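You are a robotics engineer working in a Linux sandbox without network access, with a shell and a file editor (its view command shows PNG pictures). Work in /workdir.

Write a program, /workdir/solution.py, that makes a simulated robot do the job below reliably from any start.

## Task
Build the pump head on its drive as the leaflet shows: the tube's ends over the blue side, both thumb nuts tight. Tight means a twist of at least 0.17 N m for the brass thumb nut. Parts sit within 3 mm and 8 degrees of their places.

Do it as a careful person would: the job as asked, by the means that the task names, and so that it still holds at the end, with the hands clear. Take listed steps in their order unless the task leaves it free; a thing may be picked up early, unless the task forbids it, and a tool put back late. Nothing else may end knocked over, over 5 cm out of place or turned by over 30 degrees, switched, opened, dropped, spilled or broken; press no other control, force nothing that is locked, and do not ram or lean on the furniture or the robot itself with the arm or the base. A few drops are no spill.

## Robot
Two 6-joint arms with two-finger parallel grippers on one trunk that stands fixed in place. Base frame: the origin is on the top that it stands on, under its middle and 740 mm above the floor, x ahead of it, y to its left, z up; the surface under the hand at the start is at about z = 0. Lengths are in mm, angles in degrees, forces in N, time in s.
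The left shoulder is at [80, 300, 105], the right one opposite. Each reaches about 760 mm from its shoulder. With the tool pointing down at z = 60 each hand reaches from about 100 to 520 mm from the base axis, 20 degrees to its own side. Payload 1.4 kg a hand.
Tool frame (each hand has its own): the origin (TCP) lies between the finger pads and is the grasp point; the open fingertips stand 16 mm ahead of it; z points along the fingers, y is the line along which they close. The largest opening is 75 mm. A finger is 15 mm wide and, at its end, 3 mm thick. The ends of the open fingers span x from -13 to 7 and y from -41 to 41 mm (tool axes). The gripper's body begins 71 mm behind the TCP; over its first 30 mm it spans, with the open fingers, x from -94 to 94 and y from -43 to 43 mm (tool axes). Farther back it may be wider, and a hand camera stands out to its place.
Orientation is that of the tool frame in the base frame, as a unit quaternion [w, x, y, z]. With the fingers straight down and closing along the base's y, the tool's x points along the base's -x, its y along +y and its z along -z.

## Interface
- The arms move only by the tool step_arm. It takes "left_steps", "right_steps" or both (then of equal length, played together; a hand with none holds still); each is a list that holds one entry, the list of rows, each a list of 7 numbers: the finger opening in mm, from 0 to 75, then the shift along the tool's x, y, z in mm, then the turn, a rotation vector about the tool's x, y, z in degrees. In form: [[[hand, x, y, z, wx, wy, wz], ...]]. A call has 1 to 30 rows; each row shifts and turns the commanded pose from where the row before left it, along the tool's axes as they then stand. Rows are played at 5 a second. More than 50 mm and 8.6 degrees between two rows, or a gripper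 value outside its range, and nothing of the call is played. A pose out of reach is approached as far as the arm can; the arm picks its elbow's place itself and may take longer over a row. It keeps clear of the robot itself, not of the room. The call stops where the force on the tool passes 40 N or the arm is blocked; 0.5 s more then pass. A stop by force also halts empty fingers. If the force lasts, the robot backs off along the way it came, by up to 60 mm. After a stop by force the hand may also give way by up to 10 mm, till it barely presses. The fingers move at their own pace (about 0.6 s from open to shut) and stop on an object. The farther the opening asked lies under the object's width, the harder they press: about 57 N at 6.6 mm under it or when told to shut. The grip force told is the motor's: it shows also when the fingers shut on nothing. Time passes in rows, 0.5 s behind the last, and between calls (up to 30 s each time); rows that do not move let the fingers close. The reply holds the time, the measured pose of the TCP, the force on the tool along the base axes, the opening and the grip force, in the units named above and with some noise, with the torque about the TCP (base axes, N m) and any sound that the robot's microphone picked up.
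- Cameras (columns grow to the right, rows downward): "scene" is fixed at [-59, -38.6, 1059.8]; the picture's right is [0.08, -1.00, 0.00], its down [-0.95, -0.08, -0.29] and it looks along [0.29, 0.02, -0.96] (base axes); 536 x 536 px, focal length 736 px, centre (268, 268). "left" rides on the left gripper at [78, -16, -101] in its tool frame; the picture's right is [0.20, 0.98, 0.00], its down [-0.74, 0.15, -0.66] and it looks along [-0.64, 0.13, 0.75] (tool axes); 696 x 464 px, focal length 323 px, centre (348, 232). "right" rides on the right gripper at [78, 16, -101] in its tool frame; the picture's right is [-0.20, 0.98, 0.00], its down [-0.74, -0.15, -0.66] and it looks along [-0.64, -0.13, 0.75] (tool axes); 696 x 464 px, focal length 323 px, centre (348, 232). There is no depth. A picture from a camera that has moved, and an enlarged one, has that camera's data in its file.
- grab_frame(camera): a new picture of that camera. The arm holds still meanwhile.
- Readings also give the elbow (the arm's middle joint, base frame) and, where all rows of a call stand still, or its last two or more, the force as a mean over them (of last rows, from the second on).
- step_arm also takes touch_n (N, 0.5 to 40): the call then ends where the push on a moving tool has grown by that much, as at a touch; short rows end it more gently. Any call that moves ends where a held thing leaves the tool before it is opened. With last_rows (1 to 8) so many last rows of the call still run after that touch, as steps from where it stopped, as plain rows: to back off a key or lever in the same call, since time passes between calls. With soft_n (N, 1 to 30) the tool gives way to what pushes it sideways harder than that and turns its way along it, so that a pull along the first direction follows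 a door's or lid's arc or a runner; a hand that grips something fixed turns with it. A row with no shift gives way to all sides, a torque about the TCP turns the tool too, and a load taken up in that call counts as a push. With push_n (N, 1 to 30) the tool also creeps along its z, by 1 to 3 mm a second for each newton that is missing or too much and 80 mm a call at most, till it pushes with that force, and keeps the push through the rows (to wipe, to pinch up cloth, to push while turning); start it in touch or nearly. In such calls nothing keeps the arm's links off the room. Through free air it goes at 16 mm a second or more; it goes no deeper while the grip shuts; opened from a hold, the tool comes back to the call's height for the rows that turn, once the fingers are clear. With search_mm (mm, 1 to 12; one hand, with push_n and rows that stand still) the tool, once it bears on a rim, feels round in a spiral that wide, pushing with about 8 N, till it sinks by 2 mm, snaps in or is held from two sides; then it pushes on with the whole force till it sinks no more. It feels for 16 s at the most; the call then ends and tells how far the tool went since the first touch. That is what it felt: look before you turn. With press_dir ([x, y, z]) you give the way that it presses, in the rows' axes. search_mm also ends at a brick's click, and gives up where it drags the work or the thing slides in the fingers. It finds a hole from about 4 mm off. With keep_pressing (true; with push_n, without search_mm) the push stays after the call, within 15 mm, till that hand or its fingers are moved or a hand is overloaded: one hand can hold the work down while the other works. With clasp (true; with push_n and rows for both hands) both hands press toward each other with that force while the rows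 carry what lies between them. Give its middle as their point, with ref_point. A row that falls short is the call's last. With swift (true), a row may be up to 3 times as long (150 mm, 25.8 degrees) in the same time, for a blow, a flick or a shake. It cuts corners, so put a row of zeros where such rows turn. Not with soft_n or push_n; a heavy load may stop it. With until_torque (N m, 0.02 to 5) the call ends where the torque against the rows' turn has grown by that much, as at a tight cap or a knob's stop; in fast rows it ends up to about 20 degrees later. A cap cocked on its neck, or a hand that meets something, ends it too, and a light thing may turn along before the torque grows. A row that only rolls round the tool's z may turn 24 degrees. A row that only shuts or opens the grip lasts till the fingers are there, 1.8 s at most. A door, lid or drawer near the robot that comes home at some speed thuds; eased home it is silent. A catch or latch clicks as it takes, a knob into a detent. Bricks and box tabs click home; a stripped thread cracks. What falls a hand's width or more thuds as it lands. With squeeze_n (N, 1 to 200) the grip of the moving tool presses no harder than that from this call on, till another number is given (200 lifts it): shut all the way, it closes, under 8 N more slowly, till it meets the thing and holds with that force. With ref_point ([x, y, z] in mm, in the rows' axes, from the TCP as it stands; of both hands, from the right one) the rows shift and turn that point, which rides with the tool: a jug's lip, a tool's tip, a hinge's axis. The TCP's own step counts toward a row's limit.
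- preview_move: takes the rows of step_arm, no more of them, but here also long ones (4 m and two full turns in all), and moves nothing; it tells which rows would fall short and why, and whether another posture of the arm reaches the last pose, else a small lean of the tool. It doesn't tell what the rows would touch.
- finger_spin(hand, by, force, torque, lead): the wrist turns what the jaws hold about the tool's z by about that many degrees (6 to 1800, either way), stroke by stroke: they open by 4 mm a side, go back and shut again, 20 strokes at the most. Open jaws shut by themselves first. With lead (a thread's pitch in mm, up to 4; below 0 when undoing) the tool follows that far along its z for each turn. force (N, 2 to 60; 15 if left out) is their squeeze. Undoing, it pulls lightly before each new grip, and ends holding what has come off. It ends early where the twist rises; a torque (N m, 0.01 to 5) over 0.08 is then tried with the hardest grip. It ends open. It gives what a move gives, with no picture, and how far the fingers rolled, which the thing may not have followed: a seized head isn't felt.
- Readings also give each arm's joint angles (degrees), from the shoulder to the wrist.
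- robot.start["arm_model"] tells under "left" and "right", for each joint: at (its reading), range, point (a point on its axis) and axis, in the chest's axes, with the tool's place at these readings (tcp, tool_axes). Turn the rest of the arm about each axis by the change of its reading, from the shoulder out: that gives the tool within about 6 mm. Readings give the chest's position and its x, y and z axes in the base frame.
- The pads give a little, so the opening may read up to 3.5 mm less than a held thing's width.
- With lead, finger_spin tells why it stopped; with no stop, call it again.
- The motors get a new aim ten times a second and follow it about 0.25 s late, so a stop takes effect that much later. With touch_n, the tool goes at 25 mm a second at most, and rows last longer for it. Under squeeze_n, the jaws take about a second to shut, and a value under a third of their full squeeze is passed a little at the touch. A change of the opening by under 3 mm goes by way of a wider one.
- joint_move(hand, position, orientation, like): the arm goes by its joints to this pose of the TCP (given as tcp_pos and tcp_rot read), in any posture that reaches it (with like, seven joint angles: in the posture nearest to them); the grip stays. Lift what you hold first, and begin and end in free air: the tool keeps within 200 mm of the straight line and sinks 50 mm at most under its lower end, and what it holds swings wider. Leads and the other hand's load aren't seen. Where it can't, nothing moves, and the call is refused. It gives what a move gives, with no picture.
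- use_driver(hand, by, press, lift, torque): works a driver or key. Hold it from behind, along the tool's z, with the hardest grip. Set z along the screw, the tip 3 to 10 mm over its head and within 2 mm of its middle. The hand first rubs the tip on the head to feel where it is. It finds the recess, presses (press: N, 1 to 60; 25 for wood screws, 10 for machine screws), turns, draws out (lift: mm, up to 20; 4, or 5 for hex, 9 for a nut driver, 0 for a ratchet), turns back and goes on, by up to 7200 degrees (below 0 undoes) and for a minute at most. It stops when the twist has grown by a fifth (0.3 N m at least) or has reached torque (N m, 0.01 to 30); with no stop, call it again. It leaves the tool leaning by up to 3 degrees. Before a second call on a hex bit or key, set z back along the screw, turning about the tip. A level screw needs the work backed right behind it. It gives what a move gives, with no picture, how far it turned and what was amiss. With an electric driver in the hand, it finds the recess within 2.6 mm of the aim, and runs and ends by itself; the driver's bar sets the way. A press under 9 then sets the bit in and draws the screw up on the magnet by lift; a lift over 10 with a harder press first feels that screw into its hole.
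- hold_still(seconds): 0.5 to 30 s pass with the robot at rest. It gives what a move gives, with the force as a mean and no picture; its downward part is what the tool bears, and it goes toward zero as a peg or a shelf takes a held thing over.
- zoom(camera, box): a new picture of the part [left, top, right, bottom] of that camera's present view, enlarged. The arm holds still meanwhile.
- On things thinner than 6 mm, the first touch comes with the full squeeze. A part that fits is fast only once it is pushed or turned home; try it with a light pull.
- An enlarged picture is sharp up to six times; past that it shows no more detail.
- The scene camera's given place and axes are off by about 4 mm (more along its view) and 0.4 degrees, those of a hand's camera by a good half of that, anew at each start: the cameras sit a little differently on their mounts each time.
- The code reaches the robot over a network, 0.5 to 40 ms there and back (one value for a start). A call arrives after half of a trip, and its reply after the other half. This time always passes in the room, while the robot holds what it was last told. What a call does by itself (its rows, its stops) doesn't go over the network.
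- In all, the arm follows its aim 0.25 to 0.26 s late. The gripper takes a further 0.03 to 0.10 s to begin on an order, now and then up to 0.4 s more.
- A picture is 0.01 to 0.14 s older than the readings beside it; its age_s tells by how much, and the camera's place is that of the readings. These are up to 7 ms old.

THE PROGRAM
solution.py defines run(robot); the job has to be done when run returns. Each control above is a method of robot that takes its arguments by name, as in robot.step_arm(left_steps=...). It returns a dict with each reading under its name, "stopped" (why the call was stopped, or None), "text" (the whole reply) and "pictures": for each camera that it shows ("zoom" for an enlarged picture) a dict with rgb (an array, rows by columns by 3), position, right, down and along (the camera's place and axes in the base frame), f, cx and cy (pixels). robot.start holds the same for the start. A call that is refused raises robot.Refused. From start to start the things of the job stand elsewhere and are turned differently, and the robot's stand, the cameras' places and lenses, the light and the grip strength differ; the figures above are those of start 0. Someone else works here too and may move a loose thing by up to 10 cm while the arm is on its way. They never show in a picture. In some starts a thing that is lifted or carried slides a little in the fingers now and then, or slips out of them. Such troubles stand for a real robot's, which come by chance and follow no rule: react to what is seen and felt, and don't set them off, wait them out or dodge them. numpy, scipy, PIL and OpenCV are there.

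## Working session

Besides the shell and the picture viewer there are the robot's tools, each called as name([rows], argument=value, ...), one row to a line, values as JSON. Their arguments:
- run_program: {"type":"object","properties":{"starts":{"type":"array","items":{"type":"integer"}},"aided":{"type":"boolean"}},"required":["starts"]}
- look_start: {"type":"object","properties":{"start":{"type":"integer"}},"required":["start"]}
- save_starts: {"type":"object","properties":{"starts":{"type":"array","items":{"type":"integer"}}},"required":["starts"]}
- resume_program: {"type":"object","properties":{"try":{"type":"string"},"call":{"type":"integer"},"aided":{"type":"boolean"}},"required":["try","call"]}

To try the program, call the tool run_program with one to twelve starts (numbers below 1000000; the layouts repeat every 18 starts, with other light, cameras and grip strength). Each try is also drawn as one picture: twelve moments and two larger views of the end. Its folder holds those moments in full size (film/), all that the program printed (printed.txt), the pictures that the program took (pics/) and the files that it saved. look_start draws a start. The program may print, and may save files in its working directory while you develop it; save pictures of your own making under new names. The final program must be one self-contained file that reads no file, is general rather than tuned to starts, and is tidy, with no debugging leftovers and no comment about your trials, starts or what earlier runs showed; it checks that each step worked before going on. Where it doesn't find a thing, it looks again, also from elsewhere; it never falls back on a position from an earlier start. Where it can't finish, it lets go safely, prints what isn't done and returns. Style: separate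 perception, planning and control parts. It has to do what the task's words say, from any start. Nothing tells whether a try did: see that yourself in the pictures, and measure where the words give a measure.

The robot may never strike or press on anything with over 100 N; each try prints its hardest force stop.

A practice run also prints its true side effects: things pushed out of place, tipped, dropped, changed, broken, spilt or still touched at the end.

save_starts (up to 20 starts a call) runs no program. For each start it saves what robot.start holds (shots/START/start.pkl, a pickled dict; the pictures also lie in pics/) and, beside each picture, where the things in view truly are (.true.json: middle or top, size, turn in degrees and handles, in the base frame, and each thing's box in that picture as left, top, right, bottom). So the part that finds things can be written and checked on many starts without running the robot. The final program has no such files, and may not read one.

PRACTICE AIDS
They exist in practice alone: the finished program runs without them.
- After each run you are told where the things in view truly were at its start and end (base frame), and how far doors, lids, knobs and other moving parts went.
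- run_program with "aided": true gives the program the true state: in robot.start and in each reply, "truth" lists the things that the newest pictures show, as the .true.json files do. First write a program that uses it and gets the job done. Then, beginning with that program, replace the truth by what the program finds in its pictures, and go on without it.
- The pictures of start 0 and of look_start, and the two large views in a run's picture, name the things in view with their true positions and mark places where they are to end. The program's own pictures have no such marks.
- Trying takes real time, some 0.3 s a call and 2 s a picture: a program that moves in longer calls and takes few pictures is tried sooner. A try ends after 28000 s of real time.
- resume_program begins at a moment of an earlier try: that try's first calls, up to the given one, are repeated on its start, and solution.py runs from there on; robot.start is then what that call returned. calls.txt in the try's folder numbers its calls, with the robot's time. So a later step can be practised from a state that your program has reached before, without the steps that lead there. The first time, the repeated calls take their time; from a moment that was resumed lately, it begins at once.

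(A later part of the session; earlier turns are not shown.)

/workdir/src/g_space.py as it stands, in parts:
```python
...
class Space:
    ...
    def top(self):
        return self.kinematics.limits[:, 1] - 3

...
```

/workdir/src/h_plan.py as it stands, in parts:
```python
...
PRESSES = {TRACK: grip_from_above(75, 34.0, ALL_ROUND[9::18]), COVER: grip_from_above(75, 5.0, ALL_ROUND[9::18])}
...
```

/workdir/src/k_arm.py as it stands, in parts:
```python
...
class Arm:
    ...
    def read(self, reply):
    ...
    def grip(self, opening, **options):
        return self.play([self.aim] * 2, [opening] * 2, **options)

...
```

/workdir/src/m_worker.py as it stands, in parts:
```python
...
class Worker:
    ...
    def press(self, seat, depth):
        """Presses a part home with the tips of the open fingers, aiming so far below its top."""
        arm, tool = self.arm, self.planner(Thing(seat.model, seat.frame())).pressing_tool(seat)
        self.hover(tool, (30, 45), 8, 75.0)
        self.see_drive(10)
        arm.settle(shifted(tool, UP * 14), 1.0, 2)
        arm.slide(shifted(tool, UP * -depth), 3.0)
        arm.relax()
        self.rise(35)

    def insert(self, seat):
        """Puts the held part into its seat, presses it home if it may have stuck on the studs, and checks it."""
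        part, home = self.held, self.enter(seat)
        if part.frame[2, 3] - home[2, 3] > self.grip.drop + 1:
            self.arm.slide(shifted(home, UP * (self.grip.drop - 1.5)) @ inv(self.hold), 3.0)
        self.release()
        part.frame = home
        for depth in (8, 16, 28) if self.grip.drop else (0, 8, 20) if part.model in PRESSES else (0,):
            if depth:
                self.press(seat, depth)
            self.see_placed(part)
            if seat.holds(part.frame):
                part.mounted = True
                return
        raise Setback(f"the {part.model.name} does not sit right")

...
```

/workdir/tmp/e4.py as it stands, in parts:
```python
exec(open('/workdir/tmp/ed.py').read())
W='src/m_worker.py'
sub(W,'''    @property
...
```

```bash
cd /workdir; cat src/h_plan.py; cat exp/trace.py exp/full.py exp/common.py
```

```text
# ---------------------------------------------------------------- planning: grasps and seats

class Grip:
    """How a kind of part is held: its width between the fingers, and tool poses in its frame, each with a cost.

    A part with a drop is let go that far over its seat, where the fingers would otherwise meet something.
    """

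    def __init__(self, width, grasps, costs, drop=0.0):
        self.width, self.grasps, self.costs, self.drop = width, np.array(grasps), np.array(costs), drop
        self.opening, self.let_go = min(width + 14, 75.0), width + 8


ALL_ROUND = [((0, 0), heading) for heading in range(0, 360, 10)]
TRACK_WALL = [(around(38.5, 0, start=angle, end=angle, count=1)[0, :2], angle + side)
              for angle in range(40, 141, 10) for side in (-90, 90)]


def grip_from_above(width, tips, spots=ALL_ROUND, lean_cost=0.1, drop=0.0):
    """Grasps at spots, each a place and a heading, with the fingertips so high on the part."""
    grasps, costs = [], []
    for (place, heading), lean in itertools.product(spots, range(-20, 31, 5)):
        turn = tool_down(heading, lean)
        dip = min((turn @ [x, 0, 4])[2] for x in (-4.5, 7))
        grasps.append(pose(np.array([*place, tips - dip]) - turn @ [0, 0, 12], turn))
        costs.append(lean_cost * abs(lean))
    return Grip(width, grasps, costs, drop)


def grip_lying(width, height):
    """Grasps across a round part that lies with its x down, leaning toward its top as far as the table allows."""
    turns = [tool_down(0, 65), tool_down(0, 70), tool_down(180, -55), tool_down(180, -62)]
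    return Grip(width, [pose(UP * height - turn @ [1, 0, 12], turn) for turn in turns], [0, 1, 0, 1])


GRIPS = {ROTOR: grip_from_above(50, 1.5), ROLLER: grip_from_above(19, 4.0), DISC: grip_from_above(50, 1.2),
         TRACK: grip_from_above(12, 25.0, TRACK_WALL, drop=8.0), COVER: grip_from_above(20, 10.0),
         NUT: grip_from_above(24.5, 4.5, lean_cost=0.2)}
LYING_GRIPS = {ROLLER: grip_lying(19, 8.0), NUT: grip_lying(24.5, 9.5)}
TWIST = grip_from_above(24.5, 6.0, ALL_ROUND[:1], lean_cost=0.2)
PRESSES = {TRACK: grip_from_above(75, 34.0, ALL_ROUND[9::18]), COVER: grip_from_above(75, 5.0, ALL_ROUND[9::18])}


def grip_for(part):
    return LYING_GRIPS[part.model] if part.lying and part.model in LYING_GRIPS else GRIPS[part.model]


def reach_cost(kinematics, tools, rise):
    """A cost for working at tool poses and so far above them: infinite out of reach, small well inside it."""
    joints = np.array([kinematics.inverse(shifted(tools, UP * z)) for z in (0, rise, rise + 40)])
    margin, gap = kinematics.margin(joints[:2]).min(0), body_gap(kinematics, joints)
    gap = np.where(np.isnan(joints[2, ..., 2]), gap[:2].min(0), gap.min(0))
    cost = (np.maximum(9 - margin, 0) ** 2 + np.maximum(20 - gap, 0) ** 2) / 25
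    cost += np.maximum(55 - joints[0, ..., 2], 0) / 15 + np.abs(joints[0, ..., 5]) / 200
    return np.where((margin > 2.0) & (gap > -3.0), cost, np.inf)


class Seat:
    """Where a part belongs on the thing that carries it; the entry is how far above that it first touches."""

    def __init__(self, model, carrier, offset, entry):
        self.model, self.carrier, self.offset, self.entry = model, carrier, offset, entry
        self.turns = np.arange(0, 360, model.period or 15)

    def frame(self, turn=0.0):
        return self.carrier.frame @ pose(self.offset, yaw=turn)

    def tools(self, grasps):
        """The tool's pose for each of the grasps and each of the seat's turns."""
        return np.array([self.frame(turn) @ grasps for turn in self.turns]).swapaxes(0, 1)

    def costs(self, kinematics, tools):
        return reach_cost(kinematics, tools, self.entry + 6)

    def entered(self, place):
        """Whether a part that is so placed in the seat's frame has got past the first touch."""
        return place[2, 3] < self.entry - 2.5

    def holds(self, frame):
        """Whether a part at that pose sits in the seat."""
        place = inv(self.frame()) @ frame
        turned_by = abs(wrap(yaw_of(place), self.model.period)) if self.model.period > 20 else 0
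        return np.hypot(*place[:2, 3]) < 2.5 and place[2, 3] < 2.2 and tilt_of(place) < 5 and turned_by < 8


class Thread(Seat):
    """A nut's seat. Its turns run clockwise, and a turn is the better the longer a stroke can go on from it."""

    STEP, STROKE = 7.5, 20

    def __init__(self, carrier, stud):
        super().__init__(NUT, carrier, (*stud, DECK + 39), 7)
        self.turns = np.arange(0, -360, -self.STEP)

    def entered(self, place):
        return place[2, 3] < self.entry - 0.8 and np.hypot(*place[:2, 3]) < 1.3

    def centres(self, frame):
        place = inv(self.frame()) @ frame
        return np.hypot(*place[:2, 3]) < 3 and place[2, 3] < self.entry + 2 and tilt_of(place) < 12

    def costs(self, kinematics, tools):
        costs = super().costs(kinematics, tools)
        ahead = np.array([np.roll(costs, -i, 1) for i in range(self.STROKE + 1)])
        within = np.logical_and.accumulate(ahead < np.inf)
        steps = within.sum(0) - 1
        strain = np.where(within, ahead, 0).sum(0) / np.maximum(steps, 1)
        return np.where(steps >= 6, costs + strain + 120 / np.maximum(steps, 1) - 120 / self.STROKE, np.inf)


class Spot(Seat):
    """A free place on the table. A part that is held at too steep a lean is left there to tip upright."""

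    def __init__(self, model, place):
        super().__init__(model, Thing(None, pose(place)), (0, 0, 0), 10)
        self.turns = np.arange(0, 360, 15)

    def tools(self, grasps):
        middle, limited = UP * self.model.height / 2, []
        for grasp in grasps:
            lean = math.degrees(math.atan2(-grasp[2, 0], -grasp[2, 2]))
            excess = lean - np.clip(lean, -25, 36)
            dip = self.model.radius * abs(math.sin(math.radians(excess))) - middle[2] * (1 - math.cos(math.radians(excess)))
            limited.append(shifted(turned(grasp, grasp[:3, 1] * excess, middle), UP * dip))
        return super().tools(np.array(limited))


class Planner:
    """Chooses how one arm takes a part and brings it to its seat, shying from tool poses at which it has failed."""

    def __init__(self, space, eye, failures, part, grip):
        self.space, self.kinematics, self.eye, self.failures = space, space.kinematics, eye, failures
        self.part, self.grip = part, grip

    def doubt(self, tool):
        return sum(6 * math.exp(-(((tool - failed) * [2, 2, 2, 0.025]) ** 2).sum()) for failed in self.failures)

    def pick_cost(self, tool):
        part = self.part
        seen = apply(part.frame, part.model.cloud[::3])
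        hidden = self.space.hidden(seen, apply(shifted(tool, UP * 30), self.eye))
        return self.space.crowding(tool, self.grip.opening, 40, part.corners[:, 2].min()) + 12 * hidden + self.doubt(tool)

    def seat_cost(self, tool, seat):
        last = shifted(tool, UP * self.grip.drop)
        return self.space.crowding(last, self.grip.let_go, max(seat.entry + 8, 20), 0.0) + self.doubt(tool)

    def choose(self, seat, near=None):
        """The cheapest grasp as (cost, grasp); near is a tool pose that it should stay close to."""
        picks, places = self.part.frame @ self.grip.grasps, seat.tools(self.grip.grasps)
        costs = (self.grip.costs + reach_cost(self.kinematics, picks, 15))[:, None] + seat.costs(self.kinematics, places)
        if near is not None:
            costs += np.linalg.norm(picks[:, :3, :3] - near[:3, :3], axis=(1, 2))[:, None] * 2
        at_pick, at_seat, best = {}, {}, (np.inf, None)
        for i, j in zip(*np.unravel_index(np.argsort(costs, None), costs.shape)):
            least = min(at_pick.values(), default=0), min(at_seat.values(), default=0)
            if costs[i, j] + (sum(least) if len(at_pick) > 12 else 0) >= best[0]:
                break
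            if i not in at_pick:
                at_pick[i] = self.pick_cost(picks[i])
            if costs[i, j] + at_pick[i] + least[1] < best[0]:
                key = tuple(np.round(places[i, j, :3].ravel() * ([8, 8, 8, 0.3] * 3)))
                if key not in at_seat:
                    at_seat[key] = self.seat_cost(places[i, j], seat)
                best = min(best, (costs[i, j] + at_pick[i] + at_seat[key], self.grip.grasps[i]), key=first)
        return best

    def turn_for(self, seat, grasp):
        """The number of the best of the seat's turns for a grasp, with its cost."""
        tools = seat.tools(grasp[None])
        costs = [cost + self.seat_cost(tool, seat) if cost < np.inf else cost
                 for tool, cost in zip(tools[0], seat.costs(self.kinematics, tools)[0])]
        return int(np.argmin(costs)), min(costs)

    def onward_costs(self, spot, seat):
        """For each turn in which the part may be left on a spot, a cost for reaching it there and then its seat."""
        grasps = self.grip.grasps
        later = self.grip.costs + seat.costs(self.kinematics, seat.tools(grasps)).min(1)
        return (reach_cost(self.kinematics, spot.tools(grasps), 15) + later[:, None]).min(0)

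    def pressing_tool(self, seat):
        """The tool pose in which the open fingertips stand on the seated part, one beside each stud."""
        press = PRESSES[seat.model]
        tools = seat.frame() @ press.grasps
        reached = np.array([eased(self.kinematics, shifted(tool, UP * 15), 2.5) for tool in tools])
        costs = press.costs + reach_cost(self.kinematics, reached, 0) + np.abs(reached[:, 2, 1]) * 60
        return shifted(reached[costs.argmin()], UP * -15)

    def stroke(self, thread, start, step=Thread.STEP):
        """Tool poses from a start clockwise round a stud, as far as the arm reaches and the hand is free."""
        tools = np.array([turned(start, UP * -step * i, thread.frame()[:3, 3]) for i in range(thread.STROKE + 1)])
        free = self.kinematics.margin(self.kinematics.inverse(tools)) > 1.0
        free &= self.space.clearance(shifted(tools, UP * 5), self.grip.opening) > 2.0
        return tools[:max(np.logical_and.accumulate(free).sum(), 3)]

    def twisting_grasp(self, thread):
        """The tool's pose in a thread's frame from which the best stroke begins, as (cost, grasp)."""
        options = [(*self.turn_for(thread, grasp), cost, grasp) for grasp, cost in zip(TWIST.grasps, TWIST.costs)]
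        turn, cost, extra, grasp = min(options, key=lambda option: option[1] + option[2])
        return cost + extra, pose(yaw=thread.turns[turn]) @ grasp


def free_spots(space, model, bases, clutter, count=3):
    """Places on the table with room for a part, handy for the arms that stand at the bases, the best first."""
    grid = table_grid((20, 480), (-420, 421), 15.0, 3.0).reshape(-1, 3)
    room = space.room(grid, model.radius + 60)
    if len(clutter):
        room = np.minimum(room, KDTree(clutter[:, :2]).query(grid[:, :2])[0])
    merit = np.where(room > model.radius + 4, np.minimum(room - model.radius, 45), -np.inf) - np.abs(grid[:, 1]) / 20
    for base in bases:
        merit -= 10 * ((np.linalg.norm(grid[:, :2] - base, axis=1) - 300) / 110) ** 4
    spots = []
    while len(spots) < count and merit.max() > -np.inf:
        place = grid[merit.argmax()]
        spots.append(Spot(model, place * [1, 1, 0]))
        merit[np.linalg.norm(grid - place, axis=1) < 70] = -np.inf
    return spots


# ---------------------------------------------------------------- planning: where to look

LOOKOUTS = [np.array([swing, *shape, 90.0, roll]) for swing in (-10, 15, 40, 65, 90)
            for shape in ((0, 95, 85), (20, 68, 85)) for roll in (-105, -55, 0, 55, 105)]


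class Search:
    """Keeps count of how likely each part of the table is to hold a missing thing of each kind."""

    def __init__(self, models):
        self.points = table_grid((-20, 540), (-560, 561), 20.0, 15.0).reshape(-1, 3)
        self.chance = {model: np.ones(len(self.points)) for model in models}
        self.looks = []

    def suspect(self, thing, spread, weight):
        if thing.model in self.chance:
            bell = np.exp(-((self.points - thing.middle)[:, :2] ** 2).sum(1) / 2 / spread ** 2) + 1e-9
            self.chance[thing.model] += weight * bell / bell.sum()

    def sight(self, view, screens):
        """Which points a view shows well, and from another side than the earlier looks did."""
        shown = in_sight(view, self.points, 0.1 * view.f) & ~screened(self.points, view.eye, screens, 18.0)
        for frame, seen in self.looks:
            if np.abs(frame - view.frame).max() < 30:
                shown &= ~seen
        return shown

    def gain(self, view, screens, models):
        seen = self.sight(view, screens)
        return sum(self.chance[model][seen].sum() / self.chance[model].sum() for model in models)

    def note(self, view, screens):
        seen = self.sight(view, screens)
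        self.looks.append((view.frame, seen))
        for chance in self.chance.values():
            chance[seen] *= 0.15
# tracing wrappers, development only
LOG=[];CALLS=[0];DEPTH=[0];T0=time.process_time();LINES=[];SIM=[0.0];CAP=[1400]
def say(*a): LINES.append(f"{CALLS[0]:4d} {SIM[0]:5.0f}s"+"  "*DEPTH[0]+" "+" ".join(map(str,a)))
def shout(*a): say(*a);print(CALLS[0],*a)
class Spy:
    def __init__(s,r): s.r=r;s.start=r.start;s.Refused=r.Refused
    def __getattr__(s,n):
        def f(**k):
            try: r=getattr(s.r,n)(**k)
            except s.Refused as e: shout('REFUSED',n,e);raise
            CALLS[0]+=1;SIM[0]=r.get('time',SIM[0])
            if SIM[0]>CAP[0]: raise TimeoutError('cap')
            if r.get('stopped'): say('!! stopped',n,r['stopped'])
            if any(w in r.get('text','') for w in ('sound','heard','short')): say('>>',n,[l for l in r['text'].split('\n') if not l.startswith(('left_','right_','chest'))])
            for p in r.get('pictures',{}).values(): p['call']=CALLS[0]
            return r
        return f
_vi=View.__init__
def _init(s,picture,*a,**k): _vi(s,picture,*a,**k);s.call=picture.get('call',0);s.balance=a[0] if a else 1
View.__init__=_init
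def _logfit(v,model,frame,screens,fit,kind):
    say(f"  {kind} {model.name} s{fit.score:.2f} v{fit.share:.1f} pic{v.call} moved",offset_between(frame,fit.frame,UP*model.height/2).round(1))
    LOG.append(dict(call=v.call,model=model.name,track=model is DRIVE_WITH_TRACK,cam=v.frame.copy(),balance=v.balance,guess=frame,frame=fit.frame,score=fit.score,screens=[(s.pieces,f,g) for s,f,g in screens]))
_refine,_match,_examine,_scan,_hunt=refine,match,examine,scan,hunt;INNER=[0]
def refine(view,model,frame,spread,reach,screens=(),*a,**k):
    fit=_refine(view,model,frame,spread,reach,screens,*a,**k)
    if not INNER[0]: _logfit(view,model,frame,screens,fit,'refine')
    return fit
def match(view,model,guess,reach,spread,screens=(),*a,**k):
    INNER[0]+=1
    try: fit=_match(view,model,guess,reach,spread,screens,*a,**k)
    finally: INNER[0]-=1
    if not INNER[0]: _logfit(view,model,guess[len(guess)//2],screens,fit,'match')
    return fit
def hunt(view,model,guess,reach,spread,screens=(),*a,**k):
    INNER[0]+=1
    try: fit=_hunt(view,model,guess,reach,spread,screens,*a,**k)
    finally: INNER[0]-=1
    if not INNER[0]: _logfit(view,model,guess[len(guess)//2],screens,fit,'hunt')
    return fit
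def examine(view,model,*a,**k):
    INNER[0]+=1
    try: fit=_examine(view,model,*a,**k)
    finally: INNER[0]-=1
    if fit.score>0.55: say(f"  examine {model.name} s{fit.score:.2f} v{fit.share:.1f}",desc(fit.frame))
    return fit
def scan(view,*a,**k):
    t=time.process_time();r=_scan(view,*a,**k)
    say('scan from',view.eye.round(),f'cpu {time.process_time()-t:.0f}',show(r))
    cv2.imwrite(f'scan{CALLS[0]}.jpg',np.clip(view.rgb[...,::-1],0,255).astype(np.uint8),[1,93])
    pickle.dump(dict(f=view.f,centre=view.centre,frame=view.frame,doubt=view.doubt,known=[(t.model.name,t.frame,t.mounted) for t in a[0]],screens=[(s.pieces,f,g) for s,f,g in a[1]]),open(f'scan{CALLS[0]}.pkl','wb'))
    return r
def show(x):
    if isinstance(x,Thing): return x.model.name+desc(x.frame)
    if isinstance(x,np.ndarray) and x.shape==(4,4): return desc(x)
    if isinstance(x,(tuple,list)): return '('+' '.join(map(show,x))+')'
    if isinstance(x,dict): return '('+' '.join(map(show,x))+')'
    if isinstance(x,Spot): return 'spot'+desc(x.frame())
    if isinstance(x,Seat): return f'seat{np.round(x.offset)}'
    if isinstance(x,Model): return x.name
    if isinstance(x,Worker): return x.arm.hand
    if isinstance(x,float): return f'{x:.2f}'
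    if isinstance(x,np.ndarray) and x.size>12: return f'array{x.shape}'
    return str(x) if isinstance(x,(int,str,np.ndarray,type(None),bool)) else type(x).__name__
def trace(cls,name,after=None,before=True):
    if not hasattr(cls,name): return
    f=getattr(cls,name)
    def g(s,*a,**k):
        who=s.arm.hand[0] if hasattr(s,'arm') else s.hand[0] if hasattr(s,'hand') else ''
        if before: say(who,name,show(a));DEPTH[0]+=1
        try: r=f(s,*a,**k)
        except Setback as e:
            if not getattr(e,'told',0): shout('SETBACK in',name,e);e.told=1
            raise
        finally: DEPTH[0]-=before
        if after: say(who,name,'->',after(s,r,*a))
        return r
    setattr(cls,name,g)
def _f(s): return f"F {s.reply[s.hand+'_wrist_force']} T {s.reply[s.hand+'_ft_torque']}"
for n in ('pick','release','meet_drive','put_down','tighten','start_nut','get_clear','press','enter','insert'): trace(Worker,n)
for n in ('search','recover','mount','fasten','survey','withdraw','locate_drive'): trace(Job,n)
trace(Job,'plan',lambda s,r,*a:show(r)+f' cpu {time.process_time()-T0:.0f}')
trace(Worker,'see_work',lambda s,r,*a:show(r)+f" lag {s.arm.aim-s.arm.joints} {_f(s.arm)}",False)
trace(Worker,'see_held',lambda s,r,*a:f"hold {s.hold[:3,3]} axis {s.hold[:3,2]*57.3} width {s.arm.width}",False)
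trace(Worker,'see_placed',lambda s,r,*a:a[0].model.name+desc(inv(s.bench.drive.frame)@a[0].frame),False)
trace(Worker,'see_loose',lambda s,r,*a:show(a[0]),False)
trace(Worker,'see_drive',lambda s,r,*a:f"bias {s.arm.kinematics.bias}",False)
trace(Worker,'travel',lambda s,r,*a:f"q {s.arm.joints.round()} at {s.arm.tool[:3,3].round()}",False)
trace(Worker,'twist',lambda s,r,*a:f"{len(a[0])} rows {a[1:]} -> {r}",False)
trace(Arm,'settle',lambda s,r,*a:f"miss {s.tool[:3,3]-a[0][:3,3]} rot {rotvec(s.tool@inv(a[0]))}",False)
trace(Arm,'lower',lambda s,r,*a:f"{r:.1f}",False)
trace(Arm,'slide',lambda s,r,*a:f"miss {s.tool[:3,3]-a[0][:3,3]} {_f(s)}",False)
trace(Arm,'jump',lambda s,r,*a:f"{s.joints-a[0]}",False)
_play=Arm.play
def _playing(s,rows,*a,**k):
    q=s.joints;r=_play(s,rows,*a,**k)
    if 'until_torque' in k: say(f"  turned {rotvec(s.tool@inv(s.kinematics.forward(q)))} width {s.width} {_f(s)}")
    return r
Arm.play=_playing
trace(Planner,'choose',lambda s,r,*a:f"{s.kinematics.side} {r[0]:.1f} "+('' if r[1] is None else f"lean {np.degrees(np.arcsin(r[1][2,0]))*-1:.0f}"),False)
def dump():
    pickle.dump(LOG,open('fits.pkl','wb'));shout('cpu',round(time.process_time()-T0),'sim',SIM[0]);open('trace.txt','w').write('\n'.join(LINES)+'\n')
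STATES=[]
_insist=Job.insist
def _insisting(s,action,*a,**k):
    if a:
        STATES.append(dict(call=CALLS[0],things=[(t.model.name,t.frame,t.mounted) for t in s.bench.things],span=s.bench.span,
            workers=[dict(drive_bias=w.drive_bias,bias=w.arm.kinematics.bias,mount=w.camera.mount,score=w.camera.mount_score,aim=w.arm.aim,opening=w.arm.opening) for w in s.workers]))
        pickle.dump(dict(start=s.scene.robot.start,states=STATES),open('states.pkl','wb'))
    return _insist(s,action,*a,**k)
Job.insist=_insisting
def run(robot):
    import traceback
    try: Job(Spy(robot)).run()
    except Exception: shout(traceback.format_exc()[-900:])
    dump()
import pickle,time
np.set_printoptions(precision=2,suppress=True,linewidth=200)
def quat(R):
    q=Rotation.from_matrix(R).as_quat();return [float(q[3]),*map(float,q[:3])]
def tcp(r,h):
    q=r[h+'_tcp_rot'];return pose(r[h+'_tcp_pos'],Rotation.from_quat([*q[1:],q[0]]).as_matrix())
def desc(T): return f"[{T[0,3]:.1f} {T[1,3]:.1f} {T[2,3]:.1f}] y{yaw_of(T):.1f} t{tilt_of(T):.1f}"
MODELS={'spare pump drive':DRIVE,'pump rotor':ROTOR,'pump roller':ROLLER,'roller keeper disc':DISC,'tube track':TRACK,'pump head cover':COVER,'brass thumb nut':NUT,'pump leaflet':LEAFLET,'rotor parts board':BOARDS[0],'pump housing board':BOARDS[1]}
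def true_things(truth):
    out=[]
    for t in truth:
        m=MODELS.get(t['name'])
        if m is None: continue
        T=pose(np.array(t['centre'])-[0,0,t['size'][2]/2],yaw=t['yaw'])
        if m is TRACK: T=T@pose([0,7,0])
        if m is LEAFLET: T[2,3]=0
        out.append(Thing(m,T))
    return out
```

```bash
cd /workdir; export OMP_NUM_THREADS=1 OPENBLAS_NUM_THREADS=1
python3 - <<'E'
import re
p='src/m_worker.py';s=open(p).read()
s=s.replace('''        """Presses a part home with the tips of the open fingers, aiming so far below its top."""''','''        """Gives a part a light push with the tips of the open fingers, aiming so far below its seated top."""''')
s=s.replace('''        """Puts the held part into its seat, presses it home if it may have stuck on the studs, and checks it."""''','''        """Puts the held part into its seat and checks it; one that sticks on the studs is nudged till it drops."""''')
s=s.replace('''        for depth in (8, 16, 28) if self.grip.drop else (0, 8, 20) if part.model in PRESSES else (0,):''','''        for depth in (0, 6, 6, 8, 4, 10, 16) if part.model in PRESSES else (0,):''')
open(p,'w').write(s)
E
sed -i 's/CAP=\[1400\]/CAP=[1600]/' exp/trace.py
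./mk.sh exp/trace.py exp/full.py; (python3 tmp/t5.py $(seq 0 8) > tmp/t5a.txt 2>&1 &  python3 tmp/t5.py $(seq 9 17) > tmp/t5b.txt 2>&1; wait); cat tmp/t5a.txt tmp/t5b.txt | cut -c1-260
```

```text
0 17s rotL7 rolL3 rolR5/20 rolR6 disL4 traL4/15 covR1 nutL3[21 l21/0] nutR6/15[21 l21/0]
1 30s rotL17/-20 rolR3 rolR3 rolL7 disL5 traR3 covR1 nutR4[21 l21/-0] nutR5[21 r21/0]
2 75s rotL6 rolL3 rolL3 rolL5 disL4 traR9/30 covL4 nutR2>(185,15) nutL4[21 l21/-5] nutR2>(185,15) nutL2[21 l21/0]
3 24s rotL20 rolL4 rolL5 rolL4 disL4 traR4/15 covL1 nutR12/30[16 l21/0] nutR7/15[21 l21/-5]
4 19s rotR5 rolL4 rolR6/-20 rolL6/25 disR5 traR3 covR0 nutR3[21 r21/0] nutR4[21 r21/-0]
5 18s +roller rotL6 rolR3 rolL3 rolL8 disL4 traR5 covR2/15 nutR5[21 l21/-5] nutL14/30[21 l21/-0]
6 14s rotL5 rolL5 rolL5 rolL2 disL4 traR4 covR2 nutL2[21 l21/0] nutL2[21 l21/0]
7 15s rotL5 rolL5 rolL6/-20 rolL2 disL4 traL6/30 covR0>(140,75) covL0 nutL3[21 l21/0] nutL4[21 l21/0]
8 9s rotR6 rolR4 rolL5/25 rolL6/-15 disR5 traR3 covR1 nutR3[21 r21/0] nutR11[21 r21/-0]
9 17s +nut rotL5 rolL3 rolL3 rolR3 disL4 traR3 covR1 nutR3[21 r21/0] nutR3[21 r21/0]
10 21s rotL6 rolL5 rolL5/15 rolL8 disL5 traL0>(140,-45) traL5/20 covR4/30 nutL6/15[21 l21/-15] nutL10/25[17 l18/-25]
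11 25s rotL20 rolL3 rolR4 rolL7 disL4 traR4 covR1 nutR4[21 r21/-5] nutR3[21 l21/0]
12 22s rotL19 rolR4/15 rolL5 rolL5 disL5 traR7/-20 covL2 nutL5[21 l21/-10] nutR16/30[12 l18/-20]
13 18s rotL5 rolL10 rolL6 rolL4 disL4 traL4 covL3/25 nutL3[21 l21/0] nutL3[21 l21/0]
14 33s rotR7 rolR4 rolR7/30 rolL3/-55>(170,45) rolL6/25 disR5 traR3 covR0 nutR4[21 r21/-5] nutR3[21 r21/-0]
15 19s rotL6 rolL4 rolR3 rolL8 disL4 traR4 covR1 nutR2[21 r21/0] nutL3[21 l21/0]
16 17s rotR6 rolR3 rolR4 rolL5/30 disR5 traR3 covR0 nutR2[21 r21/0] nutR5[21 r21/-5]
17 32s rotR9 rolR3 rolR8 rolL4>(125,75) rolR6 disR4 traR3 covR1 nutR3[21 r21/0] nutR3[21 r21/0]
```

```bash
cd /workdir; rm -rf tmp/src_030; cp -r src tmp/src_030
```

```text
(no output)
```

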